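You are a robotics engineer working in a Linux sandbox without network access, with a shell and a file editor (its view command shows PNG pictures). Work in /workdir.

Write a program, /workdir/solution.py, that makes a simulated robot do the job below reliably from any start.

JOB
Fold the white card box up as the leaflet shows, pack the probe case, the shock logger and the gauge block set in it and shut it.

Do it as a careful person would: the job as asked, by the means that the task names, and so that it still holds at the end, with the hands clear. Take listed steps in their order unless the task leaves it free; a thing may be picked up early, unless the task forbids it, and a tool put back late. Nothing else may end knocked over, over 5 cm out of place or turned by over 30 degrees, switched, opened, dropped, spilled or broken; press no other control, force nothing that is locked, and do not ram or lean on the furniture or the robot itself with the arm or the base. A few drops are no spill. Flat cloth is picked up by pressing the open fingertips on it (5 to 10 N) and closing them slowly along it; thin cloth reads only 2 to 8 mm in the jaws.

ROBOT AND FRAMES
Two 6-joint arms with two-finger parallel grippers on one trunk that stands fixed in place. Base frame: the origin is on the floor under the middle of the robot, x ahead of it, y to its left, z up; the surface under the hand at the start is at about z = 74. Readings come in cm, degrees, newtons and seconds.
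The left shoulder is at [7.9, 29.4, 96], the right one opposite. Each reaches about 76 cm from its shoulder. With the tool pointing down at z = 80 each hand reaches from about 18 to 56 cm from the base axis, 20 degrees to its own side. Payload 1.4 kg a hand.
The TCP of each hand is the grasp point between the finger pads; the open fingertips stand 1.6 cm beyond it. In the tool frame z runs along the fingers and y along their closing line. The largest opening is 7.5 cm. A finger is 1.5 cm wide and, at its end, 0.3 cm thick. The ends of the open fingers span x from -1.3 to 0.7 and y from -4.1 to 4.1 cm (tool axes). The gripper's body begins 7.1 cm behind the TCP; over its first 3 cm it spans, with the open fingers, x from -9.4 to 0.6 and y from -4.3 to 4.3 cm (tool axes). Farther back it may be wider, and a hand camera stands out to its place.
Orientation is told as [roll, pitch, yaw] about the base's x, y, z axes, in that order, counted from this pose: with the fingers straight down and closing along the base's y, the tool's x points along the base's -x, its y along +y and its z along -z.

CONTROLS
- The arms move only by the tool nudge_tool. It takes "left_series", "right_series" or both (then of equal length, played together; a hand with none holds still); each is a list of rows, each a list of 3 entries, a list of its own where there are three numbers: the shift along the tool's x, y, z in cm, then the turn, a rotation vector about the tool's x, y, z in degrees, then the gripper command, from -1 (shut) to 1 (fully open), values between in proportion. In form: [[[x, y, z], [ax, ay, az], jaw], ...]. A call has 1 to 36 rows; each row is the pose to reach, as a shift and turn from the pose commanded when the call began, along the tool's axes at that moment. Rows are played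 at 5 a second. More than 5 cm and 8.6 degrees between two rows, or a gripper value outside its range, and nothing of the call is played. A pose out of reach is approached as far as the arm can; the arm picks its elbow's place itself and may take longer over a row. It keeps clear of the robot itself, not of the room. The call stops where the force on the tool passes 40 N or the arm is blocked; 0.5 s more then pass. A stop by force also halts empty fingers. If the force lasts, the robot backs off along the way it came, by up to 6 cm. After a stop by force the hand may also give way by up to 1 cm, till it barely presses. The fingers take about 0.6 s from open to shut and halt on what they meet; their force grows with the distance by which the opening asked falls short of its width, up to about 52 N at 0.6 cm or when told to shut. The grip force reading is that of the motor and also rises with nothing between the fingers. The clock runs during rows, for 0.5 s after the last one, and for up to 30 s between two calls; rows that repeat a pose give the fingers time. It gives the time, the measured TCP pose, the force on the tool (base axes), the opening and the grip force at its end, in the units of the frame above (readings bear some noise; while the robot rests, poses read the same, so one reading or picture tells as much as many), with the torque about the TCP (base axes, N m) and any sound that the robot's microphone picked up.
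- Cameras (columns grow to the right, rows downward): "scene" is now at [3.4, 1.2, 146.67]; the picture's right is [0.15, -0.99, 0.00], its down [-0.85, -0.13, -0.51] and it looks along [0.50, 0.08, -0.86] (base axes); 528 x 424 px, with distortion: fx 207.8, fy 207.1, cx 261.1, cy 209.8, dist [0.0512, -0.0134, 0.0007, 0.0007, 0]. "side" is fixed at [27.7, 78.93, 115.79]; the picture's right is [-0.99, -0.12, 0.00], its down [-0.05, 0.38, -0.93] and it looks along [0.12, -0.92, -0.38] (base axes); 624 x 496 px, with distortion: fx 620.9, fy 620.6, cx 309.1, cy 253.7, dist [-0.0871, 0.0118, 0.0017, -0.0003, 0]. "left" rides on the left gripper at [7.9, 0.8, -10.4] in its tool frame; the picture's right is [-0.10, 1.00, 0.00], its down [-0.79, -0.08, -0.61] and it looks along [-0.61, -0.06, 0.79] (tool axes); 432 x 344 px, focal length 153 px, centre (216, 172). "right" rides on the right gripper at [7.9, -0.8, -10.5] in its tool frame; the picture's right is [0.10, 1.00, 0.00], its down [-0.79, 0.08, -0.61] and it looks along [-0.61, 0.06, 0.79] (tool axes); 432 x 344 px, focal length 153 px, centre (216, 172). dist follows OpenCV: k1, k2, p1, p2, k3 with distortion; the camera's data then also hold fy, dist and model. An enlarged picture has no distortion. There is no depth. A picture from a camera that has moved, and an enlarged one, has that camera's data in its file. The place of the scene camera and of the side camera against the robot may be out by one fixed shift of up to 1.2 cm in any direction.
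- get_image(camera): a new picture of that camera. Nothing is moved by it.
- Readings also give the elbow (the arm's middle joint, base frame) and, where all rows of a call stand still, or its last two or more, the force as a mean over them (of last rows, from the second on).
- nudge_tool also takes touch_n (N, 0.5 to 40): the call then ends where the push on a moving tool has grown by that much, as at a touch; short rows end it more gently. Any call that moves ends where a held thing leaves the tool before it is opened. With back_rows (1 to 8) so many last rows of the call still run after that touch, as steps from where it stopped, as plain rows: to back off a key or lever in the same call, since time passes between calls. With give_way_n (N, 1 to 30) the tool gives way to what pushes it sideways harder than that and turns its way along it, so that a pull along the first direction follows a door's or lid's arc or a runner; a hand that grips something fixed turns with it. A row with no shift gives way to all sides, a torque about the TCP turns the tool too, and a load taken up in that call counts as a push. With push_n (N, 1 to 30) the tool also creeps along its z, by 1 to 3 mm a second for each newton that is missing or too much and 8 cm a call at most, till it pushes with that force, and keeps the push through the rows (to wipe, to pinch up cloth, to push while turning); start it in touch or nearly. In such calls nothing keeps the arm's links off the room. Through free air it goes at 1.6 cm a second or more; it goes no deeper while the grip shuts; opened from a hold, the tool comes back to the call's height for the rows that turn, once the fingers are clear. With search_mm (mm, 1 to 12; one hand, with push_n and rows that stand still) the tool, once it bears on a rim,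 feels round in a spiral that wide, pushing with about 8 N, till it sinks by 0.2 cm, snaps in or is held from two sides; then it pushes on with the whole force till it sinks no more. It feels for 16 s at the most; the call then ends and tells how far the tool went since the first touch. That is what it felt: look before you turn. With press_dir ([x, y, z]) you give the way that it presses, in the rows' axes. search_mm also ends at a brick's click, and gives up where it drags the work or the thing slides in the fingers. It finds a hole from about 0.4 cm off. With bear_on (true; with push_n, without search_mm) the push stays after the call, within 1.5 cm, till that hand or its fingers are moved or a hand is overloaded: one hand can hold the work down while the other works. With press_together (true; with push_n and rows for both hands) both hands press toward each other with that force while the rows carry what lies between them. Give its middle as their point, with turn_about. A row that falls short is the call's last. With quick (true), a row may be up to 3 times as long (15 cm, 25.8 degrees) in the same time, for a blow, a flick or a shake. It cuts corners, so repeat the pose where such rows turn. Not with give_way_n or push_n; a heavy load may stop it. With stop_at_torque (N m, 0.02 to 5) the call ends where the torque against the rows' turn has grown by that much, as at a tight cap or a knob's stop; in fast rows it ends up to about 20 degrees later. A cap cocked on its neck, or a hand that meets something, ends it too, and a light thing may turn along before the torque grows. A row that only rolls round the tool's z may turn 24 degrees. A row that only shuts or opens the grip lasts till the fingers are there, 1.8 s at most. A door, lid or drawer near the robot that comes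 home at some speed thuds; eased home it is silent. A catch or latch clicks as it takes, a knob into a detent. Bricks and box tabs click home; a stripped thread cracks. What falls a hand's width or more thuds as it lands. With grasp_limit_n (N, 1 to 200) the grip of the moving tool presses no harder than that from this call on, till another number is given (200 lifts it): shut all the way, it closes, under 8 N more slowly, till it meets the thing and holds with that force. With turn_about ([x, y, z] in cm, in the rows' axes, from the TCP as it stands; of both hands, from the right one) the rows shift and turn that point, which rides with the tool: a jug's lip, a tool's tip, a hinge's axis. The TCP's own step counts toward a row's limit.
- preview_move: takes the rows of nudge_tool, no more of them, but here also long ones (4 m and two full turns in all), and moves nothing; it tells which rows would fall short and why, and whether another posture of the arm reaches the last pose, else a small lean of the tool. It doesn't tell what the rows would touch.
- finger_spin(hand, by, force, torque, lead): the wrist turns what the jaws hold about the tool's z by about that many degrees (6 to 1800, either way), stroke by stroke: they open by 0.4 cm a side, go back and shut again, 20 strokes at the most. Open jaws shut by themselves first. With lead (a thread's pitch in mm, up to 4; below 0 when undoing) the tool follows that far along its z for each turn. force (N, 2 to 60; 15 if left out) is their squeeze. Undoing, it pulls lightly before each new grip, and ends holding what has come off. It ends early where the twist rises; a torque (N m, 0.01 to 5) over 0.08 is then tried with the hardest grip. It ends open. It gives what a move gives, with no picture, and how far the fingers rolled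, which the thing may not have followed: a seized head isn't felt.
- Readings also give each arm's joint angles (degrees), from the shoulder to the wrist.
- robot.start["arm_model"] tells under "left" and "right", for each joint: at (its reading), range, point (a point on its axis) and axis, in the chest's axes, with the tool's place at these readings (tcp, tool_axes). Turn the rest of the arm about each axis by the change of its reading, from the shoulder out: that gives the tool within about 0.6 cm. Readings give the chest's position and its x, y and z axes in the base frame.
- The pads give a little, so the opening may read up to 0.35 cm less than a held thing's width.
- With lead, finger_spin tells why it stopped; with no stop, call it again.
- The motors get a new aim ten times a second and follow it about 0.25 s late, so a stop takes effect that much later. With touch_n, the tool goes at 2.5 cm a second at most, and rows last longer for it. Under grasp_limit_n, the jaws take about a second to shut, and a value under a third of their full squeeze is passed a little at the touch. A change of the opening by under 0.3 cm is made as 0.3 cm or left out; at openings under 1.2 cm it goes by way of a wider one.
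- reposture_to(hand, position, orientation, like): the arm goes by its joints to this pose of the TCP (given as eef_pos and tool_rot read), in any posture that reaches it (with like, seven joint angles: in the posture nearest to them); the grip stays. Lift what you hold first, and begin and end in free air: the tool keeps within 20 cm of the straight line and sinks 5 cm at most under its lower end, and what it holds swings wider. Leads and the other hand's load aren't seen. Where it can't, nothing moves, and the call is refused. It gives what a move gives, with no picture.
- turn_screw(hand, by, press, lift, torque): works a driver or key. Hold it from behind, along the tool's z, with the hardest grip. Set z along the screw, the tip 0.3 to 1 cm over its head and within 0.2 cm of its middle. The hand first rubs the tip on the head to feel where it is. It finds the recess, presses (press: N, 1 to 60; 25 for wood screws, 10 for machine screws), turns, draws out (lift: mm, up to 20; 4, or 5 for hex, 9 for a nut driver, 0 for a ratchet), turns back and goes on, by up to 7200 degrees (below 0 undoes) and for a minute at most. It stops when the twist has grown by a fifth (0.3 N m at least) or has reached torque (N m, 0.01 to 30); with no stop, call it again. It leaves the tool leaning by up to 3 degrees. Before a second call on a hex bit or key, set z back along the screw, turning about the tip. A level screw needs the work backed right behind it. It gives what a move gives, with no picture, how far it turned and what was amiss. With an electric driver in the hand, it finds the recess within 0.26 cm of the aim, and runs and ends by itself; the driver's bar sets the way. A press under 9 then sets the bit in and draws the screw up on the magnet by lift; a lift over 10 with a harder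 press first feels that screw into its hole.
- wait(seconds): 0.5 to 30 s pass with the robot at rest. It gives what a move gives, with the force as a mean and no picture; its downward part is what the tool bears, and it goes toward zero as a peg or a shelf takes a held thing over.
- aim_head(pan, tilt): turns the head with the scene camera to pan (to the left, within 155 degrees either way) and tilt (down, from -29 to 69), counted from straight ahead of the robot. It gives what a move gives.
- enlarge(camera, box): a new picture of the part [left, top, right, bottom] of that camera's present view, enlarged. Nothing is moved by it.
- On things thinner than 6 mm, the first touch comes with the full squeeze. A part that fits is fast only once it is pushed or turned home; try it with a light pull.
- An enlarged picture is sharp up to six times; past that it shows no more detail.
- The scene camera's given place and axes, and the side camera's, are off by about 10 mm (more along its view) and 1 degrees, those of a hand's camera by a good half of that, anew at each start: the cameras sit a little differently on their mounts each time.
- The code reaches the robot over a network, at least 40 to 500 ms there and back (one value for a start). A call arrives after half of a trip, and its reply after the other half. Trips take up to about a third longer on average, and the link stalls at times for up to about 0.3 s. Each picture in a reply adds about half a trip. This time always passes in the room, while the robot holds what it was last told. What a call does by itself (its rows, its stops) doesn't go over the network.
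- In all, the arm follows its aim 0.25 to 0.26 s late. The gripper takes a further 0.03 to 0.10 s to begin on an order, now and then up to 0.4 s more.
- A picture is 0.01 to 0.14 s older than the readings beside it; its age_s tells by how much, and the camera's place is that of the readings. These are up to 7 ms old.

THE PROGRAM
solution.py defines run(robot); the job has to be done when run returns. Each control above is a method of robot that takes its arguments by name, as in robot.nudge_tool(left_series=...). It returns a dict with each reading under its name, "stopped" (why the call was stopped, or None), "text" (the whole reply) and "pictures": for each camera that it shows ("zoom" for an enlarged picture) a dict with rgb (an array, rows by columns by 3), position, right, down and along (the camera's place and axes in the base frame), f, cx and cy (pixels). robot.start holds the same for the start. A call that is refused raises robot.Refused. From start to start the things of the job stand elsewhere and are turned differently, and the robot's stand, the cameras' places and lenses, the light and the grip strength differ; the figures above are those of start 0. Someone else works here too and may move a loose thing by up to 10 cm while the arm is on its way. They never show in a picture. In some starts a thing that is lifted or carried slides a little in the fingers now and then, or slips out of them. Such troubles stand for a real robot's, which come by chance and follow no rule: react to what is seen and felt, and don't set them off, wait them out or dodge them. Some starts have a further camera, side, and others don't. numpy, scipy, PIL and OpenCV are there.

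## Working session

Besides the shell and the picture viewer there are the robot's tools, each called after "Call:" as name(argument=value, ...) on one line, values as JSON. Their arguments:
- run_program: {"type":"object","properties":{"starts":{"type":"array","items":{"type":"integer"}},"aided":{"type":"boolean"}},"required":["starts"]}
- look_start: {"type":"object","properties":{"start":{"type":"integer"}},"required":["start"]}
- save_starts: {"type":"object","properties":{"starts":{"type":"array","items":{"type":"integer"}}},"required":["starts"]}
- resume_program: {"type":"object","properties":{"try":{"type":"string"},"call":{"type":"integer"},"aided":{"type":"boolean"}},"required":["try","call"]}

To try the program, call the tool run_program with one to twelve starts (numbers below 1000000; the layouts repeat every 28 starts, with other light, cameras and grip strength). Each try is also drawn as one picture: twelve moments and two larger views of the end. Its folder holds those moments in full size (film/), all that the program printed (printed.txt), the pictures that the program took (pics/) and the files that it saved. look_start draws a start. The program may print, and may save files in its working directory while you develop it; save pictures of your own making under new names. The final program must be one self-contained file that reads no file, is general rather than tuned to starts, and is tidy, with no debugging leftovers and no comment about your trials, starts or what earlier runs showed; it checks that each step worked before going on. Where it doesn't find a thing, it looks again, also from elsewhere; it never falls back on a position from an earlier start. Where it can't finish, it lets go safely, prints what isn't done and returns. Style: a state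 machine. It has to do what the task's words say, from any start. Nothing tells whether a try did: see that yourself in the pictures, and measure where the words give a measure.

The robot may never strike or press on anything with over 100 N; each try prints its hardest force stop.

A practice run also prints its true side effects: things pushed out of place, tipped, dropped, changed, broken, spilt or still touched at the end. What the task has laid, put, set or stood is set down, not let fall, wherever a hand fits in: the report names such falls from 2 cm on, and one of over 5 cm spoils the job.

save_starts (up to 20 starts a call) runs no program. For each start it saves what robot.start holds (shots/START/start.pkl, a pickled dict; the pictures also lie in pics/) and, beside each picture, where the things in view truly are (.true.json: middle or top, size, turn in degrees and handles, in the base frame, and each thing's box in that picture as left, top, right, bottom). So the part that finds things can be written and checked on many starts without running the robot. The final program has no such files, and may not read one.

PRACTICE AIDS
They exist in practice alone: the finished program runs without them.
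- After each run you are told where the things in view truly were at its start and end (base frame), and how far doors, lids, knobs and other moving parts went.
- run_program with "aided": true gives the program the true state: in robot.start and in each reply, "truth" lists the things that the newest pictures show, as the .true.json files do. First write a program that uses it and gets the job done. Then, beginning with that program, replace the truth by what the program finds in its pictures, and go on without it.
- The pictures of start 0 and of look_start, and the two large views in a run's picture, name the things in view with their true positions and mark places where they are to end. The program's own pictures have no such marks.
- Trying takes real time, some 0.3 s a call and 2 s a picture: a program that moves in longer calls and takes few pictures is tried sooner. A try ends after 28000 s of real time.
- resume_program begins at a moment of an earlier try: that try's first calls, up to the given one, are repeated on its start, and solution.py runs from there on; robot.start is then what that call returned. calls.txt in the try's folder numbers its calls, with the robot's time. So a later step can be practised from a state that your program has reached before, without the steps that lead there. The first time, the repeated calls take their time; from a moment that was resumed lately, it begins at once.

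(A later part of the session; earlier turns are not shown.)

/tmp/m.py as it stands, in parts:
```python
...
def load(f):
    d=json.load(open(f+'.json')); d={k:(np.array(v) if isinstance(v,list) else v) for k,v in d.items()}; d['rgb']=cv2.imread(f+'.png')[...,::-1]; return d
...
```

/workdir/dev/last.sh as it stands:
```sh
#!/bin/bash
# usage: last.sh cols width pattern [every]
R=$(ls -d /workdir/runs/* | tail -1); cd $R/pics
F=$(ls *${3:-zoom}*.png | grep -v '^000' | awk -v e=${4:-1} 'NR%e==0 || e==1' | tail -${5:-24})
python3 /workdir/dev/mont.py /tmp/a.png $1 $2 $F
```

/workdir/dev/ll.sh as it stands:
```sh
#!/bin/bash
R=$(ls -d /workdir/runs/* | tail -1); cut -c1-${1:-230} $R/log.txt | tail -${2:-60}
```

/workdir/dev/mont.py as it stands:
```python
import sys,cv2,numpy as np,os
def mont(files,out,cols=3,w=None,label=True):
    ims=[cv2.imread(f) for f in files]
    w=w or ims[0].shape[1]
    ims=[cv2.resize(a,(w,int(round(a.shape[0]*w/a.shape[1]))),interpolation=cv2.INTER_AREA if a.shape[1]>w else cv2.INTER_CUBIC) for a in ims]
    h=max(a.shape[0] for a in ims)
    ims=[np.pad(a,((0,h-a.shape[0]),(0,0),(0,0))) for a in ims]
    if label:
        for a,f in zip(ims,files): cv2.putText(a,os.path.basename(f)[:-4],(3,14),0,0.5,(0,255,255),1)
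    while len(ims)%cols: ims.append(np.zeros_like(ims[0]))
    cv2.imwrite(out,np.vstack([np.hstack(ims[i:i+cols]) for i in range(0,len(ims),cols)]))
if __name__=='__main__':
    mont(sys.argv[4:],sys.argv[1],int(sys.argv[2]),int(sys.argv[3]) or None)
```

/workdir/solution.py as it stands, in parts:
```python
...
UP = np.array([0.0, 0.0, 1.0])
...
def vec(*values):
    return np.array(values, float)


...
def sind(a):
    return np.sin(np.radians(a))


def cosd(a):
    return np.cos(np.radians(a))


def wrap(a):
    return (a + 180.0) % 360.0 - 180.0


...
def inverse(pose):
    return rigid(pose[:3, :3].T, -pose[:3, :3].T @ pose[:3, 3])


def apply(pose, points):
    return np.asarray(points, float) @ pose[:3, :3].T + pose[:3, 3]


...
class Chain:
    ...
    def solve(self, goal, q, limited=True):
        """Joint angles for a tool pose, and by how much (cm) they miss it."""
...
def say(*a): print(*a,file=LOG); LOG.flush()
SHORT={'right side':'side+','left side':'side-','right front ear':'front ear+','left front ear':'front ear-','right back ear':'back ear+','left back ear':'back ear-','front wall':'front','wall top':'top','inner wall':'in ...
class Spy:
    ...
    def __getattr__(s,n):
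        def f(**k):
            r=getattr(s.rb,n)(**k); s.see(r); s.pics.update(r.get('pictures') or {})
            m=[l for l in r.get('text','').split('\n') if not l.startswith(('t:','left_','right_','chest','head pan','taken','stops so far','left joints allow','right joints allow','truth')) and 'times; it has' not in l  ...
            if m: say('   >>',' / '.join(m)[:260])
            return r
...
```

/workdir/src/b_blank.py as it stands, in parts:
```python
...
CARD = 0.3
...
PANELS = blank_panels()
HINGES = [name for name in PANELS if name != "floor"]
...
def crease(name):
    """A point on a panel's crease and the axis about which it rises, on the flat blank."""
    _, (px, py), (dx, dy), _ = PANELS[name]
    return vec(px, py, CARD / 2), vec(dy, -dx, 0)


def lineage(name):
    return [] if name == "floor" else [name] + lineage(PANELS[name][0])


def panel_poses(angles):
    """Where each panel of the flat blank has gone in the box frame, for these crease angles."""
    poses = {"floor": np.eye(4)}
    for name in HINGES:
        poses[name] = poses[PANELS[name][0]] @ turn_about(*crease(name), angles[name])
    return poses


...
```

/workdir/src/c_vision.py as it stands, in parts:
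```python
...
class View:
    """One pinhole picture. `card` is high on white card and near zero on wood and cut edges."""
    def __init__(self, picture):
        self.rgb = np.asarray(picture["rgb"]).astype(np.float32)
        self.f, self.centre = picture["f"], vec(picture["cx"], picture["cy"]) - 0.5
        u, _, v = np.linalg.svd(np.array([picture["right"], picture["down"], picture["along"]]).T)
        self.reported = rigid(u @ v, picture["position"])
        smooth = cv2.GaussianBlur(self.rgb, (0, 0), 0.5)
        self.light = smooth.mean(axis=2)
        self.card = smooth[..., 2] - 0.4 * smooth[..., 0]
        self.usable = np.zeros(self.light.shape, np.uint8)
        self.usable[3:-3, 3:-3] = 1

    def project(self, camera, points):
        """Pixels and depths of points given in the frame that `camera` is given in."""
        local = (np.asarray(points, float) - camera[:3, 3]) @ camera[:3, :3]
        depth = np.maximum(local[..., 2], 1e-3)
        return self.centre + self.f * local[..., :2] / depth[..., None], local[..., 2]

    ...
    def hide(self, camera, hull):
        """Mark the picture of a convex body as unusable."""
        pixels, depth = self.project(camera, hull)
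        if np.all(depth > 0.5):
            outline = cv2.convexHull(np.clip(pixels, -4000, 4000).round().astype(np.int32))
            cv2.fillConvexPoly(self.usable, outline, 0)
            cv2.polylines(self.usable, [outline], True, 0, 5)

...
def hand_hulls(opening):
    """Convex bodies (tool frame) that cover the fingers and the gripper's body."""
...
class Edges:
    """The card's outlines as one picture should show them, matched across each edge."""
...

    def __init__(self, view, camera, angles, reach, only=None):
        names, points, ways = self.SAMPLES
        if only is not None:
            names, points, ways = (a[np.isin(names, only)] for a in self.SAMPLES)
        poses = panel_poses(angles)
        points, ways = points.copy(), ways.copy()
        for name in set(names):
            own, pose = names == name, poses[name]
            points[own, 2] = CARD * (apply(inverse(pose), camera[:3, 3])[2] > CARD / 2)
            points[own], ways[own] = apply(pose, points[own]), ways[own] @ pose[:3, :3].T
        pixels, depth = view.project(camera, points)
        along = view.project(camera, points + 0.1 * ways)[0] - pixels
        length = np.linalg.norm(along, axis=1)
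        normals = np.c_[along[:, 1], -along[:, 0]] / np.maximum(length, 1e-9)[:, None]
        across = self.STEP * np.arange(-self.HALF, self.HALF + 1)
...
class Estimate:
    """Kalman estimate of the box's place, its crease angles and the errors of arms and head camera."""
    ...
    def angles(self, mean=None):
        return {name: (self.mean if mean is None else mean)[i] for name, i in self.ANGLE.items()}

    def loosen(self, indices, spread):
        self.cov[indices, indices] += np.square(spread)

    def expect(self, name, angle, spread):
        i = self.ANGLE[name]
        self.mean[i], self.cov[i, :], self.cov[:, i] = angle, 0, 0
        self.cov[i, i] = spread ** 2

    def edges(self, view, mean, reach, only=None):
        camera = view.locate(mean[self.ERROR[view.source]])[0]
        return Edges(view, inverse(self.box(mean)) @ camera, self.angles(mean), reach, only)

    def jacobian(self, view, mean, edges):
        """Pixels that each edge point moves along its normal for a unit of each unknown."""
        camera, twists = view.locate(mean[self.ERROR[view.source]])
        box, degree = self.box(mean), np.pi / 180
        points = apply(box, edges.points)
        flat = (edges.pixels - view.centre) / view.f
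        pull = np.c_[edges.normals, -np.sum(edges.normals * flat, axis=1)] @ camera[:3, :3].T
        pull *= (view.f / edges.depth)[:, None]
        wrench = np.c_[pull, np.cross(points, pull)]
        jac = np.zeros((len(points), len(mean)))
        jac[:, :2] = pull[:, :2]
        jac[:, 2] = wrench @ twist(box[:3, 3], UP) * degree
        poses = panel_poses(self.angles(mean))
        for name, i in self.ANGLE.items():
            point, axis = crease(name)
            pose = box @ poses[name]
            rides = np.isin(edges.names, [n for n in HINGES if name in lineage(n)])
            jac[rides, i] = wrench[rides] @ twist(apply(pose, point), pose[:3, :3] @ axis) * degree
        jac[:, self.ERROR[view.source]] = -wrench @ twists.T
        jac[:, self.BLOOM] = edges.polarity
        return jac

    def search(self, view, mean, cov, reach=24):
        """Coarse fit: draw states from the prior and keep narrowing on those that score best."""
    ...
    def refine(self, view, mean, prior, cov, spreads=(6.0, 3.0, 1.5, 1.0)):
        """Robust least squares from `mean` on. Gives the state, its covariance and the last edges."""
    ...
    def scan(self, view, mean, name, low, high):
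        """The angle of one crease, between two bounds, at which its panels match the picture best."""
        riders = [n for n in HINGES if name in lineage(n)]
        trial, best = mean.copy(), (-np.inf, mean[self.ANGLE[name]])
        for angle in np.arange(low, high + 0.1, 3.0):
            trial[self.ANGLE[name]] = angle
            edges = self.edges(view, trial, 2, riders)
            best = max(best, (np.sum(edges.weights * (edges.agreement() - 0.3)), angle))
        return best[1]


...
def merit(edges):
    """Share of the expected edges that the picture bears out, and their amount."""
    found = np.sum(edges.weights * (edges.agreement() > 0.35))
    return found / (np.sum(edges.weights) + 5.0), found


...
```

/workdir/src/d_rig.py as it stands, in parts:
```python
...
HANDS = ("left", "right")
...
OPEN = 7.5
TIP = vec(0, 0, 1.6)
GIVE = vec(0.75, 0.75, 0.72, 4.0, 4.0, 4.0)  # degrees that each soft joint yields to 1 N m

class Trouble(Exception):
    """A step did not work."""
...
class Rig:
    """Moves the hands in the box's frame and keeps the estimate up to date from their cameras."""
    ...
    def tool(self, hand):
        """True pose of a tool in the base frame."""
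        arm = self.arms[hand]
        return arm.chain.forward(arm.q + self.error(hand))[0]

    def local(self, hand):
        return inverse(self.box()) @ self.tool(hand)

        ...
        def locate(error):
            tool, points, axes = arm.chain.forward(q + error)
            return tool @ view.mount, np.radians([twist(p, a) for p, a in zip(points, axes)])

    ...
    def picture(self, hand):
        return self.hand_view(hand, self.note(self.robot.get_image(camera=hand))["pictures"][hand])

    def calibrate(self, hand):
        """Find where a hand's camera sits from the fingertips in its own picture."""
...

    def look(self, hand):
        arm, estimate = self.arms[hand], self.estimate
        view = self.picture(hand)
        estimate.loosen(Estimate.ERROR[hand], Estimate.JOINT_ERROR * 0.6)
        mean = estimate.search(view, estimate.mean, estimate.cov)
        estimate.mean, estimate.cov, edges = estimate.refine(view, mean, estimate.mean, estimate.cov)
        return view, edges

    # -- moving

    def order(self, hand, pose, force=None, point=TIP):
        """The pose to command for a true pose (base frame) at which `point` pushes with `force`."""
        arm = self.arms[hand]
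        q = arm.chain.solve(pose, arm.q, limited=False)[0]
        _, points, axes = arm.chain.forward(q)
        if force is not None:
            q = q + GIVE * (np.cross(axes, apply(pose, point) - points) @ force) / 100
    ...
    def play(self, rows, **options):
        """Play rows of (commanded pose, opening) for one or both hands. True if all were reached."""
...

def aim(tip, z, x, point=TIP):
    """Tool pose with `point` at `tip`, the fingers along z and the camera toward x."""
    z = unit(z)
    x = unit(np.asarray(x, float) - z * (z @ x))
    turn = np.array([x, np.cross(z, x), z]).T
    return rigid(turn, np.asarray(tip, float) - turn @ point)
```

View /workdir/start0/pics/000_side.png

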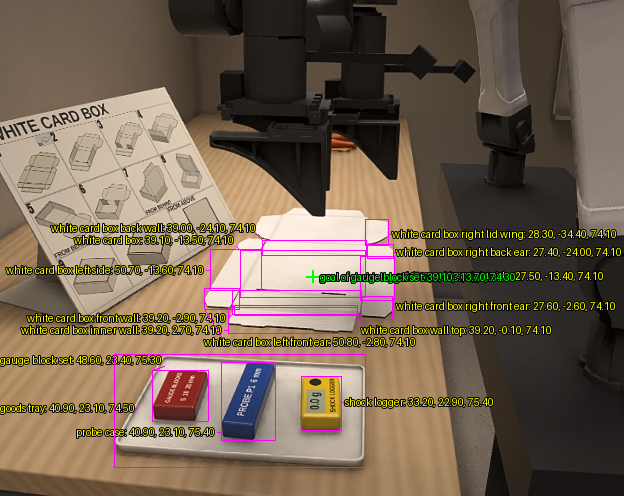

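```bash
cd /workdir; ls; ls runs | tail -3; cat shots/0/pics/000_scene.true.json | python3 -c "
import json,sys
d=json.load(sys.stdin)
for t in (d if isinstance(d,list) else d.get('things',d)): print(json.dumps(t)[:420])
"
```

```text
dev
pics
runs
shots
solution.py
src
start0
026_start1
026_start2
027_start0
{"name": "white card box", "centre": [39.1, -13.5, 74.1], "size": [18.3, 16.3, 0.3], "yaw": 180.0, "tilt": 0, "foot_top_z": [74.0, 74.3], "box": [286, 213, 330, 258]}
{"name": "probe case", "centre": [40.9, 23.1, 75.4], "size": [11.5, 3.4, 2.0], "yaw": -91.0, "tilt": 0, "foot_top_z": [74.4, 76.4], "box": [202, 208, 233, 221]}
{"name": "white card box inside", "top": [39.1, -13.7, 74.3], "size": [15.6, 12.6], "yaw": 180.0}
{"name": "shock logger", "centre": [33.2, 22.9, 75.4], "size": [7.5, 4.2, 2.0], "yaw": -84.0, "tilt": 0, "foot_top_z": [74.4, 76.4], "box": [202, 226, 223, 238]}
{"name": "gauge block set", "centre": [48.6, 23.4, 75.3], "size": [7.0, 4.6, 1.9], "yaw": -86.0, "tilt": 0, "foot_top_z": [74.4, 76.3], "box": [212, 192, 230, 205]}
{"name": "white card box right front ear", "centre": [27.6, -2.6, 74.1], "handles": [[28.0, -0.4, 74.1]], "moves": "turns", "axis": [1.0, -0.01, 0.0], "pivot": [27.5, -5.6, 74.1], "now": -0.0, "shut_open": [90.0, 0.0], "box": [269, 249, 287, 264]}
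{"name": "white card box right side", "centre": [27.5, -13.4, 74.1], "moves": "turns", "axis": [0.01, 1.0, 0.0], "pivot": [30.0, -13.4, 74.1], "now": 0.0, "shut_open": [90.0, 0.0], "box": [285, 252, 331, 272]}
{"name": "white card box front wall", "centre": [39.2, -2.9, 74.1], "moves": "turns", "axis": [1.0, -0.01, 0.0], "pivot": [39.2, -5.3, 74.1], "now": -0.0, "shut_open": [90.0, 0.0], "box": [272, 211, 288, 252]}
{"name": "white card box wall top", "centre": [39.2, -0.1, 74.1], "moves": "turns", "axis": [1.0, -0.01, 0.0], "pivot": [39.2, -0.4, 74.1], "now": -0.0, "shut_open": [90.0, 0.0], "box": [271, 233, 275, 248]}
{"name": "goods tray", "centre": [40.9, 23.1, 74.5], "size": [17.0, 25.0, 1.0], "yaw": -88.0, "tilt": 0, "foot_top_z": [74.0, 75.0], "box": [188, 188, 243, 247]}
{"name": "white card box inner wall", "centre": [39.2, 2.7, 74.1], "handles": [[39.3, 4.3, 74.1]], "moves": "turns", "axis": [1.0, -0.01, 0.0], "pivot": [39.2, 0.3, 74.1], "now": 0.0, "shut_open": [90.0, 0.0], "box": [258, 207, 273, 248]}
{"name": "white card box right back ear", "centre": [27.4, -24.0, 74.1], "handles": [[27.8, -26.1, 74.1]], "moves": "turns", "axis": [-1.0, 0.01, 0.0], "pivot": [27.4, -21.2, 74.1], "now": 0.0, "shut_open": [90.0, 0.0], "box": [330, 259, 347, 273]}
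{"name": "white card box back wall", "centre": [39.0, -24.1, 74.1], "moves": "turns", "axis": [-1.0, 0.01, 0.0], "pivot": [39.0, -21.6, 74.1], "now": -0.0, "shut_open": [90.0, 0.0], "box": [330, 215, 345, 261]}
{"name": "white card box left front ear", "centre": [50.8, -2.8, 74.1], "handles": [[49.8, -0.6, 74.1]], "moves": "turns", "axis": [1.0, -0.01, 0.0], "pivot": [50.8, -5.8, 74.1], "now": -0.0, "shut_open": [90.0, 0.0]}
{"name": "white card box left side", "centre": [50.7, -13.6, 74.1], "moves": "turns", "axis": [-0.01, -1.0, 0.0], "pivot": [48.3, -13.6, 74.1], "now": 0.0, "shut_open": [90.0, 0.0], "box": [321, 203, 329, 215]}
{"name": "white card box right lid wing", "centre": [28.3, -34.4, 74.1], "handles": [[26.9, -35.6, 74.1]], "moves": "turns", "axis": [0.01, 1.0, 0.0], "pivot": [30.2, -34.1, 74.1], "now": 0.0, "shut_open": [90.0, 0.0], "box": [347, 259, 389, 278]}
```

```bash
cd /workdir; cat > /tmp/lay.py <<'E'
import json,glob,numpy as np,pickle
for n in range(28):
    T={}
    for f in glob.glob(f'shots/{n}/pics/*.true.json'):
        d=json.load(open(f))
        for t in (d if isinstance(d,list) else d.get('things',d)): T[t['name']]=t
    b=T['white card box']; tr=T['goods tray']
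    s=pickle.load(open(f'shots/{n}/start.pkl','rb'))
    yaw=b['yaw']%360-90; ex=np.array([np.cos(np.radians(yaw)),np.sin(np.radians(yaw))]); c=np.array(b['centre'][:2])
    fr=c+10*ex
    ty=np.radians(tr['yaw']); a=np.array([np.cos(ty),np.sin(ty)]); p=np.array([-a[1],a[0]])
    cs=[np.array(tr['centre'][:2])+i*a*tr['size'][0]/2+j*p*tr['size'][1]/2 for i in(1,-1) for j in (1,-1)]
    oth=[k for k in T if 'white card' not in k and k not in('goods tray','probe case','shock logger','gauge block set')]
    print(n,'box',c,'yaw %d'%yaw,'dL front %.0f'%np.linalg.norm(fr-[6,30]),'dR %.0f'%np.linalg.norm(fr-[6,-30]),'tray',tr['centre'][:2],'yaw %d'%tr['yaw'],'ymin %.0f xmin %.0f xmax %.0f'%(min(q[1] for q in cs),min(q[0] for q in cs),max(q[0] for q in cs)),'side' in s['pictures'],oth)
E
python3 /tmp/lay.py; sed -n 1,12p runs/027_start0/calls.txt | cut -c1-200; ls runs/027_start0
```

```text
0 box [ 39.1 -13.5] yaw 90 dL front 47 dR 42 tray [40.9, 23.1] yaw -88 ymin 14 xmin 28 xmax 54 True []
1 0.2 s get_image
2 0.6 s enlarge
3 1.1 s get_image
4 3.3 s nudge_tool
5 6.9 s nudge_tool
6 7.2 s get_image
7 7.7 s get_image
8 10.6 s nudge_tool
9 10.9 s get_image
10 11.3 s get_image
11 11.8 s get_image
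12 12.3 s enlarge
calls.txt
film
film.png
log.txt
pics
printed.txt
solution.pyTraceback (most recent call last):
  File "/tmp/lay.py", line 7, in <module>
    b=T['white card box']; tr=T['goods tray']
                              ~^^^^^^^^^^^^^^
KeyError: 'goods tray'
```

```bash
cd /workdir; sed -i "s/tr=T\['goods tray'\]/tr=T.get('goods tray') or [v for k,v in T.items() if 'tray' in k or 'mat' in k or 'board' in k][0]/" /tmp/lay.py; python3 /tmp/lay.py 2>&1 | cut -c1-170
```

```text
0 box [ 39.1 -13.5] yaw 90 dL front 47 dR 42 tray [40.9, 23.1] yaw -88 ymin 14 xmin 28 xmax 54 True []
Traceback (most recent call last):
  File "/tmp/lay.py", line 7, in <module>
    b=T['white card box']; tr=T.get('goods tray') or [v for k,v in T.items() if 'tray' in k or 'mat' in k or 'board' in k][0]
                                                     ~~~~~~~~~~~~~~~~~~~~~~~~~~~~~~~~~~~~~~~~~~~~~~~~~~~~~~~~~~~~~~~~~~~~~^^^
IndexError: list index out of range
```

```bash
cd /workdir; cat > /tmp/lay.py <<'E'
import json,glob,numpy as np,pickle
for n in range(28):
    T={}
    for f in glob.glob(f'shots/{n}/pics/*.true.json'):
        d=json.load(open(f))
        for t in (d if isinstance(d,list) else d.get('things',d)): T[t['name']]=t
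    b=T['white card box']; tr=T.get('goods tray') or T['probe case']
    s=pickle.load(open(f'shots/{n}/start.pkl','rb'))
    yaw=b['yaw']%360-90; ex=np.array([np.cos(np.radians(yaw)),np.sin(np.radians(yaw))]); c=np.array(b['centre'][:2])
    fr=c+10*ex
    ty=np.radians(tr['yaw']); a=np.array([np.cos(ty),np.sin(ty)]); p=np.array([-a[1],a[0]])
    cs=[np.array(tr['centre'][:2])+i*a*8.5+j*p*12.5 for i in(1,-1) for j in (1,-1)]
    oth=[k for k in T if 'white card' not in k and k not in('goods tray','probe case','shock logger','gauge block set')]
    print(n,'box',c.round(),'yaw %d'%yaw,'dL %.0f'%np.linalg.norm(fr-[6,30]),'dR %.0f'%np.linalg.norm(fr-[6,-30]),'tray',np.round(tr['centre'][:2]),'%d'%tr['yaw'],'ymin %.0f'%(min(q[1] for q in cs)),'side' in s['pictures'],oth)
E
python3 /tmp/lay.py 2>&1 | cut -c1-170
```

```text
0 box [ 39. -14.] yaw 90 dL 47 dR 42 tray [41. 23.] -88 ymin 14 True []
1 box [ 38. -17.] yaw 95 dL 48 dR 39 tray [48. 18.] 76 ymin 7 True []
2 box [ 43. -18.] yaw 73 dL 55 dR 45 tray [36. 15.] 72 ymin 3 True []
3 box [ 41. -16.] yaw 101 dL 49 dR 41 tray [38. 18.] 70 ymin 6 True []
4 box [33. -4.] yaw 69 dL 39 dR 47 tray [42. 25.] 82 ymin 15 True []
5 box [ 45. -16.] yaw 68 dL 56 dR 49 tray [44. 17.] -83 ymin 7 True []
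6 box [ 34. -15.] yaw 94 dL 45 dR 37 tray [46. 13.] -92 ymin 4 True []
7 box [47. -5.] yaw 105 dL 46 dR 52 tray [43. 27.] -83 ymin 17 True []
8 box [ 51. -22.] yaw 79 dL 63 dR 50 tray [48. 10.] 98 ymin -0 True []
9 box [ 42. -12.] yaw 73 dL 50 dR 47 tray [37. 24.] -76 ymin 13 True []
10 box [ 42. -13.] yaw 103 dL 47 dR 43 tray [42. 24.] -90 ymin 16 True []
11 box [ 37. -20.] yaw 100 dL 49 dR 35 tray [47. 12.] 95 ymin 3 True []
12 box [40. -7.] yaw 75 dL 45 dR 49 tray [47. 26.] 174 ymin 13 True []
13 box [ 40. -15.] yaw 101 dL 48 dR 41 tray [38. 18.] -95 ymin 8 True []
14 box [ 38. -20.] yaw 105 dL 50 dR 36 tray [46. 13.] 82 ymin 2 True []
15 box [ 43. -14.] yaw 79 dL 52 dR 47 tray [54. 21.] 87 ymin 12 True []
16 box [ 32. -23.] yaw 96 dL 50 dR 31 tray [31. 13.] -94 ymin 3 True []
17 box [ 44. -19.] yaw 79 dL 56 dR 44 tray [40. 11.] -81 ymin 0 True []
18 box [ 42. -14.] yaw 120 dL 47 dR 39 tray [47. 23.] -100 ymin 12 True []
19 box [ 34. -22.] yaw 108 dL 50 dR 31 tray [36. 12.] 97 ymin 2 True []
20 box [ 41. -16.] yaw 100 dL 49 dR 41 tray [41. 19.] -86 ymin 9 True []
21 box [ 37. -19.] yaw 59 dL 54 dR 42 tray [34. 13.] -81 ymin 3 True []
22 box [ 39. -16.] yaw 58 dL 53 dR 44 tray [39. 13.] 99 ymin 3 True []
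23 box [ 46. -13.] yaw 60 dL 57 dR 52 tray [46. 16.] 106 ymin 5 True []
24 box [ 36. -13.] yaw 66 dL 48 dR 43 tray [34. 20.] -77 ymin 9 True []
25 box [43. -5.] yaw 71 dL 48 dR 53 tray [39. 28.] -115 ymin 15 True []
26 box [ 49. -10.] yaw 103 dL 50 dR 50 tray [46. 22.] -175 ymin 9 True []
27 box [ 38. -16.] yaw 52 dL 54 dR 44 tray [49. 18.] -1 ymin 5 True []
```

```bash
cd /workdir
python3 - <<'E'
import re
p='src/c_vision.py'; s=open(p).read()
s=s.replace("""    def edges(self, view, mean, reach, only=None):
        camera = view.locate(mean[self.ERROR[view.source]])[0]
        return Edges(view, inverse(self.box(mean)) @ camera, self.angles(mean), reach, only)
""","""    def edges(self, view, mean, reach, only=None):
        camera = view.locate(mean[self.ERROR[view.source]])[0]
        return Edges(view, inverse(self.box(mean)) @ camera, self.angles(mean), reach, only or view.panels)
""")
s=s.replace("""        self.usable[3:-3, 3:-3] = 1
""","""        self.usable[3:-3, 3:-3] = 1
        self.panels = list(PANELS)
""")
s=s.replace("""reach, only=None):
        names, points, ways = self.SAMPLES
        if only is not None:
            names, points, ways = (a[np.isin(names, only)] for a in self.SAMPLES)
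        poses = panel_poses(angles)
        points, ways = points.copy(), ways.copy()
""","""reach, only):
        chosen = np.isin(self.SAMPLES[0], only)
        names, points, ways = (a[chosen] for a in self.SAMPLES)
        poses = panel_poses(angles)
""")
s=s.replace("""        riders = [n for n in HINGES if name in lineage(n)]
        trial, best = mean.copy(), (-np.inf, mean[self.ANGLE[name]])
        for angle in np.arange(low, high + 0.1, 3.0):
            trial[self.ANGLE[name]] = angle
            edges = self.edges(view, trial, 2, riders)
""","""        trial, best = mean.copy(), (-np.inf, mean[self.ANGLE[name]])
        for angle in np.arange(low, high + 0.1, 3.0):
            trial[self.ANGLE[name]] = angle
            edges = self.edges(view, trial, 2, riders(name))
""")
s=s.replace("rides = np.isin(edges.names, [n for n in HINGES if name in lineage(n)])","rides = np.isin(edges.names, riders(name))")
open(p,'w').write(s)
p='src/b_blank.py'; s=open(p).read()
s=s.replace("""def panel_poses(angles):""","""def riders(name):
    return [n for n in HINGES if name in lineage(n)]


def panel_poses(angles):""")
open(p,'w').write(s)
p='src/d_rig.py'; s=open(p).read()
a=s.index("    def look(self, hand):"); b=s.index("    # -- moving")
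s=s[:a]+'''    def look(self, hand, unknown=None):
        """Fit the blank to a new picture. `unknown` gives bounds for creases that may be anywhere."""
        estimate, unknown = self.estimate, unknown or {}
        view = self.picture(hand)
        for other in HANDS:
            if other != hand:
                for hull in hand_hulls(self.arms[other].opening) + [WRIST_HULL]:
                    view.hide(self.tool(hand) @ view.mount, apply(self.tool(other), hull))
        arm = self.arms[hand]
        estimate.loosen(Estimate.ERROR[hand], Estimate.JOINT_ERROR * min(0.4, 0.1 + np.abs(arm.q - arm.seen_at).max() / 100))
        arm.seen_at = arm.q
        view.panels = [name for name in PANELS if not set(lineage(name)) & set(unknown)]
        mean = estimate.search(view, estimate.mean, estimate.cov)
        if unknown:
            mean = estimate.refine(view, mean, estimate.mean, estimate.cov)[0]
            for name, bounds in unknown.items():
                mean[Estimate.ANGLE[name]] = estimate.scan(view, mean, name, *bounds)
                estimate.expect(name, mean[Estimate.ANGLE[name]], 6.0)
            view.panels = list(PANELS)
        estimate.mean, estimate.cov, edges = estimate.refine(view, mean, estimate.mean, estimate.cov,
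                                                             (1.5, 1.0) if unknown else (6.0, 3.0, 1.5, 1.0))
        return view, edges

    def disturb(self, shift, turn):
        """The box may have slid by about so much."""
        self.estimate.loosen(Estimate.BOX, [shift, shift, turn])

'''+s[b:]
s=s.replace('''GIVE = vec(''','''WRIST_HULL = np.array([(x, y, z) for x in (-8, 0) for y in (-4, 4) for z in (-9, -24)])
GIVE = vec(''')
s=s.replace('''

def aim(tip''','''
    def move(self, hand, stops, step=3.0, **options):
        """Move through stops of (true pose in the box frame, opening[, force, point that pushes])."""
        return self.move_both({hand: stops}, step, **options)

    def move_both(self, stops, step=3.0, **options):
        box, rows = self.box(), {}
        for hand, series in stops.items():
            waypoints = [(self.order(hand, box @ pose, *([box[:3, :3] @ load[0], *load[1:]] if load else [])), opening)
                         for pose, opening, *load in series]
            rows[hand] = self.rows(hand, waypoints, step)
        return self.play(rows, **options)

    def trim(self, hand):
        """In free air: learn by how much the arm stays behind its command."""
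        arm = self.arms[hand]
        arm.lead = np.clip(arm.chain.solve(arm.command, arm.q, limited=False)[0] - arm.q, -2, 2)


def aim(tip''')
open(p,'w').write(s)
E
cat > dev/x.py <<'E'


# ---- experiment helpers
import pickle, base64, zlib
np.set_printoptions(precision=2,suppress=True,linewidth=200)
LOG=open('log.txt','w')
def say(*a): print(*a,file=LOG); LOG.flush()
SHORT={'right side':'side+','left side':'side-','right front ear':'front ear+','left front ear':'front ear-','right back ear':'back ear+','left back ear':'back ear-','front wall':'front','wall top':'top','inner wall':'inner','back wall':'back','lid':'lid','lid flap':'flap','right lid wing':'wing+','left lid wing':'wing-'}
ABB={'side+':'s+','side-':'s-','front ear+':'fe+','front ear-':'fe-','back ear+':'be+','back ear-':'be-','front':'F','top':'T','inner':'I','back':'B','lid':'L','flap':'fl','wing+':'w+','wing-':'w-'}
class Spy:
    def __init__(s,robot): s.rb=robot; s.start=robot.start; s.Refused=robot.Refused; s.T={}; s.t=0; s.n=0; s.fresh=set(); s.see(robot.start); s.pics={}
    def see(s,r):
        if r.get('truth'): s.fresh=set()
        for t in r.get('truth') or []:
            n=t['name'].replace('white card box ',''); s.T[SHORT.get(n,n)]=t; s.fresh.add(SHORT.get(n,n))
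        s.t=r.get('t',s.t)
    def __getattr__(s,n):
        def f(**k):
            r=getattr(s.rb,n)(**k); s.n+=1; s.see(r); s.pics.update(r.get('pictures') or {})
            m=[l for l in r.get('text','').split('\n') if not l.startswith(('t:','left_','right_','chest','head pan','taken','stops so far','left joints allow','right joints allow','truth')) and 'times; it has' not in l and 'as much as was asked' not in l and l.strip()]
            if m: say('   >>',' / '.join(m)[:200])
            return r
        return f
def ang(g,names=None):
    T=g.robot.T; A=g.estimate.angles(); x,y,yaw=g.estimate.mean[:3]
    if 'white card box' not in T: return 'box %.1f %.1f y%d | '%(x,y,yaw)+' '.join('%s=%d'%(ABB[n],round(A[n])) for n in (names or HINGES) if abs(A[n])>1.5)
    b=T['white card box']
    return 'box %.1f %.1f y%d t%d (%+.1f %+.1f %+d)| '%(*b['centre'][:2],b['yaw']%360-90,b['tilt'],x-b['centre'][0],y-b['centre'][1],round(wrap(yaw-b['yaw']+90)))+' '.join('%s=%d%s%s'%(ABB[n],round(T[n]['now']),'' if n in g.robot.fresh else '?','(%d)'%round(A[n]) if abs(A[n]-T[n]['now'])>3 else '') for n in (names or HINGES) if n in T and (abs(T[n]['now'])>2.5 or abs(A[n])>3))
def zoom(g,P,size=9,cam='side'):
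    rb=g.robot
    if cam not in rb.pics: rb.get_image(camera=cam)
    v=View(rb.pics[cam]); c,d=v.project(v.reported,apply(g.box(),P)); w=size*v.f/d; H,W=v.light.shape
    rb.enlarge(camera=cam,box=[int(max(0,c[0]-w)),int(max(0,c[1]-w*.8)),int(min(W,c[0]+w)),int(min(H,c[1]+w*.8))])
def from_truth(g,box=True):
    T=g.robot.T; b=T['white card box']; E=g.estimate
    if box: E.mean[:3]=b['centre'][0],b['centre'][1],b['yaw']%360-90; E.cov[:3,:]=0; E.cov[:,:3]=0; E.cov[:3,:3]=np.diag([.01,.01,.2])
    for n in HINGES:
        if n in g.robot.fresh: E.expect(n,T[n]['now'],0.5)
_look=Rig.look
def look(g,hand,*a,**k):
    r=_look(g,hand,*a,**k); say('%d #%d look %s m%.2f/%d'%(g.robot.t,g.robot.n,hand[0],*merit(r[1])),ang(g)); return r
Rig.look=look
def hand(g,h):
    a=g.arms[h]; L=g.local(h); return '%s tips %s %s w%.1f g%.0f F%s'%(h[0],*(np.round(apply(L,vec(0,k*a.opening/2,1.6)),1) for k in (1,-1)),a.opening,a.grip,np.round(a.force@g.box()[:3,:3]).astype(int))
def peek(g,tag,P=None,size=9,hands=HANDS,cam='side'):
    if P is not None: zoom(g,P,size,cam)
    else: g.robot.get_image(camera=cam)
    say('%d #%d %s'%(g.robot.t,g.robot.n,tag),*(hand(g,h) for h in hands),ang(g).split('|')[1])
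def save(g,tag,extra=None):
    d=dict(arms={h:{k:v for k,v in a.__dict__.items() if k!='chain'} for h,a in g.arms.items()},mean=g.estimate.mean,cov=g.estimate.cov,start=g.robot.start0,n=g.robot.n,T=g.robot.T,extra=extra)
    open('ck_%s.b64'%tag,'wb').write(base64.b64encode(zlib.compress(pickle.dumps(d)))); say('== checkpoint',tag,'call',g.robot.n)
def begin(robot):
    rb=Spy(robot); rb.extra=None
    if CK:
        d=pickle.loads(zlib.decompress(base64.b64decode(CK))); rb.start=d['start']; rb.start0=d['start']; g=Rig(rb); rb.n=d['n']; rb.T=d['T']; rb.extra=d['extra']
        for h,a in g.arms.items(): a.__dict__.update(d['arms'][h])
        g.estimate.mean,g.estimate.cov=d['mean'],d['cov']; return g
    rb.start0={k:v for k,v in robot.start.items() if k not in('pictures','truth','text')}
    return Rig(rb)
E
cat > dev/build.sh <<'E'
#!/bin/bash
# usage: build.sh [run_number tag]
cd /workdir
cat src/[a-x]_*.py dev/x.py /tmp/e.py > solution.py
if [ -n "$1" ]; then R=$(ls -d runs/$1* | head -1); echo "CK='$(cat $R/ck_$2.b64)'" >> solution.py; echo $R $(grep "== checkpoint $2 " $R/log.txt); else echo "CK=None" >> solution.py; fi
python3 -m py_compile solution.py
E
chmod +x dev/build.sh
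cat > src/e_fold.py <<'E'


# ---------------------------------------------------------------- raising a flap that lies flat

class Straddle:
    """One fingertip pins the card inside a crease while the other works on the flap beyond it."""

    PRESS = 20.0
    SQUEEZE = 18.0

    def __init__(self, rig, hand, name, along, width, camera_side):
        self.rig, self.hand, self.name, self.width = rig, hand, name, width
        self.out = vec(*PANELS[name][2], 0)
        self.across = np.asarray(camera_side, float)
        self.origin = crease(name)[0] * (1, 1, 0) + along * np.abs(self.across)
        self.outer = np.sign(np.cross(-UP, self.across) @ self.out)

    def pose(self, inset, height, roll, opening):
        tip = self.origin - inset * self.out + (height + 0.2 * sind(max(roll, 0))) * UP
        return aim(tip, sind(roll) * self.out - cosd(roll) * UP, self.across, vec(0, -self.outer * opening / 2, 1.6))

    def pinned(self, inset, roll, opening, jaw, share=0.0):
        """A stop that presses the inner tip down; `share` of the load goes to the outer one."""
        point = vec(0, self.outer * opening * (share - 0.5), 1.6)
        return self.pose(inset, CARD, roll, opening), jaw, -self.PRESS * UP, point

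    def inset(self):
        tip = vec(0, -self.outer * self.rig.arms[self.hand].opening / 2, 1.6)
        return (self.origin - apply(self.rig.local(self.hand), tip)) @ self.out

    def hover(self, bounds=None):
        rig, angle = self.rig, self.rig.angle(self.name)
        high = self.pose(2.5, 7.5, 0, OPEN)
        rig.move(self.hand, [(high, OPEN)], grasp_limit_n=200)
        rig.look(self.hand, bounds and {self.name: bounds})

    def stroke(self):
        """Straddle, squeeze and roll once. Gives the bounds of the angle that the flap keeps."""
        rig, hand, arm = self.rig, self.hand, self.rig.arms[self.hand]
        angle = max(rig.angle(self.name), 0.0)
        inset = min(3.6, OPEN - self.width * cosd(angle) - 0.6)
        start = -2.3 if angle < 12 else 0.0
        low = 0.8 + self.width * sind(angle)
        rig.move(hand, [(self.pose(inset, low + 1.5, start, OPEN), OPEN), (self.pose(inset, low, start, OPEN), OPEN)], 2.0)
        rig.trim(hand)
        rig.look(hand)
        rig.move(hand, [(self.pose(inset, CARD, start, OPEN), OPEN),
                        self.pinned(inset, start, OPEN, OPEN, 0.25 * (angle < 4))], 0.8)
        inset = self.inset()
        span = inset + self.width * cosd(angle)
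        end = 25.0 if angle < 4 else 38.0
        stops = [self.pinned(inset, start, span, 0, 0.25 * (angle < 4))] * 5
        for roll in np.linspace(start, end, int((end - start) / 7.5) + 2)[1:]:
            stops.append(self.pinned(inset, roll, span - 1.5 * (roll / 38) ** 2, 0))
        if angle > 22:
            stops += [self.pinned(inset, end, opening, 0) for opening in (4.5, 3.5, 2.5, 2.5, 2.5, 2.5)]
        rig.move(hand, stops, 3.0, grasp_limit_n=self.SQUEEZE)
        self.held()
        inset, opening = self.inset(), arm.opening
        rig.move(hand, [(self.pose(inset, 0.7, end, opening), 0)] * 2
                 + [(self.pose(inset, 0.9, end, OPEN), OPEN)] * 3
                 + [(self.pose(inset + 1.5, 5.0, end * 0.7, OPEN), OPEN)], 3.0, grasp_limit_n=200)
        rig.disturb(1.0, 3.0)
        return max(angle - 10, 0), 90

    def held(self):
        pass

    def lift(self, goal):
        self.hover()
        for _ in range(8):
            if self.rig.angle(self.name) >= goal:
                return
            self.hover(self.stroke())
        raise Trouble("the %s does not rise" % self.name)
E
cat > /tmp/e.py <<'E'
def run(robot):
    g=begin(robot); rb=g.robot; h='right'; a=g.arms[h]
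    Straddle.held=lambda s: peek(g,'held',s.origin,7,[h])
    rb.get_image(camera='right'); from_truth(g); say(g.calibrate(h),a.mount_shift); g.look(h)
    say(g.calibrate('left'),g.arms['left'].mount_shift); g.look('left')
    g.play({'left':g.rows('left',[(aim([30,33,108],[0,0,-1],[-1,0,0]),None)],4)})
    Straddle(g,h,'side-',-2,4.9,[-1,0,0]).lift(72)
    Straddle(g,h,'side+',-2,4.9,[-1,0,0]).lift(72)
    save(g,'sides')
    Straddle(g,h,'inner',2,4.6,[0,1,0]).lift(25)
    save(g,'inner')
E
dev/build.sh
```

```text
(no output)
```

Call:
run_program(starts=[0], aided=true)

```text
start 0: the program ran to its end; ended at 155 s after 93 calls; force stops 0; side effects: none; picture: runs/028_start0/film.png
truly, at the start (base frame, cm): white card box middle [39.1, -13.5, 74.1], turned 180.0 degrees; probe case middle [40.9, 23.1, 75.4], turned -91.0 degrees; white card box inside top [39.1, -13.7, 74.3], turned 180.0 degrees; shock logger middle [33.2, 22.9, 75.4], turned -84.0 degrees; gauge block set middle [48.6, 23.4, 75.3], turned -86.0 degrees; white card box right front ear middle [27.6, -2.6, 74.1], turned to -0.0 degrees (shut 90.0, open 0.0); white card box right side middle [27.5, -13.4, 74.1], turned to 0.0 degrees (shut 90.0, open 0.0); white card box front wall middle [39.2, -2.9, 74.1], turned to -0.0 degrees (shut 90.0, open 0.0); white card box wall top middle [39.2, -0.1, 74.1], turned to -0.0 degrees (shut 90.0, open 0.0); goods tray middle [40.9, 23.1, 74.5], turned -88.0 degrees; white card box inner wall middle [39.2, 2.7, 74.1], turned to 0.0 degrees (shut 90.0, open 0.0); white card box right back ear middle [27.4, -24.0, 74.1], turned to 0.0 degrees (shut 90.0, open 0.0); white card box back wall middle [39.0, -24.1, 74.1],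 turned to -0.0 degrees (shut 90.0, open 0.0); white card box left front ear middle [50.8, -2.8, 74.1], turned to -0.0 degrees (shut 90.0, open 0.0); white card box left side middle [50.7, -13.6, 74.1], turned to 0.0 degrees (shut 90.0, open 0.0); white card box right lid wing middle [28.3, -34.4, 74.1], turned to 0.0 degrees (shut 90.0, open 0.0)
truly, at the end (base frame, cm): white card box middle [35.5, -11.2, 74.2], turned 180.0 degrees; probe case middle [40.9, 23.1, 75.4], turned -91.0 degrees; white card box inside top [35.5, -11.4, 74.3], turned 180.0 degrees; shock logger middle [33.2, 22.9, 75.4], turned -84.0 degrees; gauge block set middle [48.6, 23.4, 75.3], turned -86.0 degrees; white card box inner wall middle [35.5, 3.1, 76.6], turned to 61.7 degrees (shut 90.0, open 0.0); white card box front wall middle [35.5, -0.6, 74.2], turned to 0.0 degrees (shut 90.0, open 0.0); white card box wall top middle [35.5, 2.2, 74.2], turned to 13.5 degrees (shut 90.0, open 0.0); white card box right front ear middle [25.6, -0.5, 76.5], turned to -0.7 degrees (shut 90.0, open 0.0); white card box left front ear middle [45.4, -0.5, 76.5], turned to -0.8 degrees (shut 90.0, open 0.0); white card box right side middle [25.6, -11.2, 76.5], turned to 72.7 degrees (shut 90.0, open 0.0); white card box left side middle [45.4, -11.3, 76.5], turned to 72.3 degrees (shut 90.0, open 0.0); white card box back wall middle [35.4, -21.9, 74.2], turned to -0.0 degrees (shut 90.0, open 0.0); white card box right back ear middle [25.5, -21.8, 76.5], turned to -0.9 degrees (shut 90.0, open 0.0); white card box left back ear middle [45.4, -21.8, 76.5], turned to -0.9 degrees (shut 90.0, open 0.0); goods tray middle [40.9, 23.1, 74.5], turned -88.0 degrees
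truly, parts that move: white card box right front ear turns from 90 (shut) to 0 (open) degrees: -0 at the start, -0.8 to 0.3 on the way, -0.7 at the end; white card box right side turns from 90 (shut) to 0 (open) degrees: 0 at the start, 0 to 129.3 on the way, 72.7 at the end; white card box front wall turns from 90 (shut) to 0 (open) degrees: -0 at the start, -1 to 0.4 on the way, 0 at the end; white card box wall top turns from 90 (shut) to 0 (open) degrees: -0 at the start, -0 to 33.5 on the way, 13.5 at the end; white card box inner wall turns from 90 (shut) to 0 (open) degrees: 0 at the start, -0.1 to 61.7 on the way, 61.7 at the end; white card box right back ear turns from 90 (shut) to 0 (open) degrees: 0 at the start, -0.9 to 0.4 on the way, -0.9 at the end; white card box back wall turns from 90 (shut) to 0 (open) degrees: -0 at the start, -0.2 to 0.2 on the way, -0 at the end; white card box left front ear turns from 90 (shut) to 0 (open) degrees: -0 at the start, -1 to -0 on the way, -0.8 at the end
```

```bash
cd /workdir; dev/ll.sh 200 70
```

```text
True [-0.37  0.   -0.16]
0 #3 look r m0.97/280 box 39.1 -13.5 y90 t0 (+0.0 +0.0 +0)| 
True [ 0.9  -0.2  -1.07]
0 #5 look l m0.96/258 box 39.1 -13.5 y90 t0 (+0.0 -0.0 +0)| 
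   >> left hand out of reach, approached as far as the arm can: row 3 (row 3: joint 4 at its end (1 is at the shoulder); short by 3.2 cm and 0.0 degrees)
7 #8 look r m0.97/181 box 39.1 -13.5 y90 t0 (+0.1 +0.0 +0)| 
9 #10 look r m0.90/97 box 39.1 -13.5 y90 t0 (+0.1 +0.0 +0)| 
15 #14 held r tips [-2.  -7.  -0.1] [ -2.  -12.2   2.3] w5.7 g0 F[ 0  2 19]  s-=11(0)
20 #17 look r m0.97/161 box 39.9 -13.5 y89 t0 (+0.2 +0.2 +0)| s-=11(0)
22 #19 look r m0.91/93 box 39.9 -13.5 y89 t0 (+0.3 +0.3 +0)| s-=11(0)
30 #22 held r tips [-1.8 -8.  -0. ] [ -1.8 -12.    1.9] w4.5 g14 F[ 2 -1 16]  s-=36(0)
35 #25 look r m0.95/169 box 36.5 -13.4 y89 t0 (+0.5 +0.3 +0)| s-=14
37 #27 look r m0.96/109 box 36.5 -13.4 y89 t0 (+0.5 +0.4 +0)| s-=14
44 #30 held r tips [-2.1 -7.4  0.3] [ -2.2 -10.9   3.1] w4.5 g3 F[-1 -2 17]  s-=54(16)
   >> stopped in row 2 (right hand): the held thing left the tool; the commanded pose is now the measured one
48 #33 look r m0.95/117 box 39.0 -13.4 y91 t0 (+0.4 +0.2 -1)| s-=69
50 #35 look r m0.93/100 box 39.0 -13.4 y91 t0 (+0.5 +0.3 +0)| s-=69
   >> stopped in row 17 (right hand): the held thing left the tool; the commanded pose is now the measured one
59 #38 held r tips [-2.  -6.9  1.7] [-2.  -7.5  2.2] w0.8 g1 F[ 0 -2 13]  s-=130(70)
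64 #41 look r m0.94/133 box 37.9 -13.1 y91 t0 (+0.7 +0.4 +0)| s-=74
67 #43 look r m0.90/159 box 37.9 -13.1 y91 t0 (+0.7 +0.3 +0)| s-=74
69 #45 look r m0.90/99 box 37.9 -13.1 y91 t0 (+0.7 +0.3 +0)| s-=74
76 #48 held r tips [-2.4 11.3  1.4] [-2.3  8.5  0.1] w3.1 g0 F[ 1 -1 18]  s+=13(0) s-=73
81 #51 look r m0.93/153 box 36.9 -13.0 y91 t0 (+0.7 +0.3 +1)| s+=13 s-=73
83 #53 look r m0.90/101 box 36.9 -13.0 y91 t0 (+0.7 +0.3 +1)| s+=13 s-=73
90 #56 held r tips [-2.5 12.7  3.1] [-2.5  9.3  0.2] w4.5 g2 F[ 2 -1 17]  s+=55(12) s-=73
   >> stopped in row 2 (right hand): the held thing left the tool; the commanded pose is now the measured one
94 #59 look r m0.89/82 box 33.4 -13.3 y90 t0 (+1.3 +0.5 +0)| s+=65(60) s-=73
96 #61 look r m0.84/75 box 33.4 -13.3 y90 t0 (+1.2 +0.6 +0)| s+=65(60) s-=73
   >> stopped in row 17 (right hand): the held thing left the tool; the commanded pose is now the measured one
104 #64 held r tips [-2.2  9.3  2.8] [-2.3  8.3  1.8] w1.4 g1 F[ 0  2 13]  s+=124(60) s-=72
109 #67 look r m0.88/122 box 34.7 -13.9 y86 t0 (+0.7 +0.4 +1)| s+=73 s-=72
== checkpoint sides call 67
112 #69 look r m0.86/124 box 34.7 -13.9 y86 t0 (+0.6 +0.2 +0)| s+=73 s-=72
115 #71 look r m0.88/90 box 34.7 -13.9 y86 t0 (+0.5 +0.1 +1)| s+=73 s-=72
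121 #74 held r tips [17.5  1.1  2.3] [12.6  1.1 -0.1] w5.4 g4 F[-3 -2 23]  T=19(0) I=14(0) s+=73 s-=72
126 #77 look r m0.87/119 box 34.7 -13.9 y86 t0 (+0.3 +0.1 +1)| T=3(0) I=2(7) s+=73 s-=72
128 #79 look r m0.82/79 box 34.7 -13.9 y86 t0 (+0.3 +0.1 +1)| T=3(0) I=2(6) s+=73 s-=72
134 #82 held r tips [16.7  1.3  3.1] [13.   1.3 -0.2] w5.0 g1 F[-3  1 22]  T=31(0) I=20(6) s+=73 s-=72
139 #85 look r m0.87/125 box 35.3 -15.7 y89 t0 (+0.2 +0.0 +0)| T=9(0) I=12(22) s+=73 s-=72
141 #87 look r m0.85/87 box 35.3 -15.7 y89 t0 (+0.2 -0.0 +0)| T=9(0) I=12(22) s+=73 s-=72
149 #90 held r tips [16.3  1.2  2.8] [13.5  1.2  0. ] w4.0 g13 F[ 1  2 21]  T=13(0) I=57(22) s+=73 s-=72
154 #93 look r m0.25/35 box 35.5 -11.2 y90 t0 (+0.0 -4.4 +0)| T=14(0) I=62(51) s+=73 s-=72
== checkpoint inner call 93
```

```bash
cd /workdir; dev/last.sh 4 300 zoom 1 11
```

```text
(no output)
```

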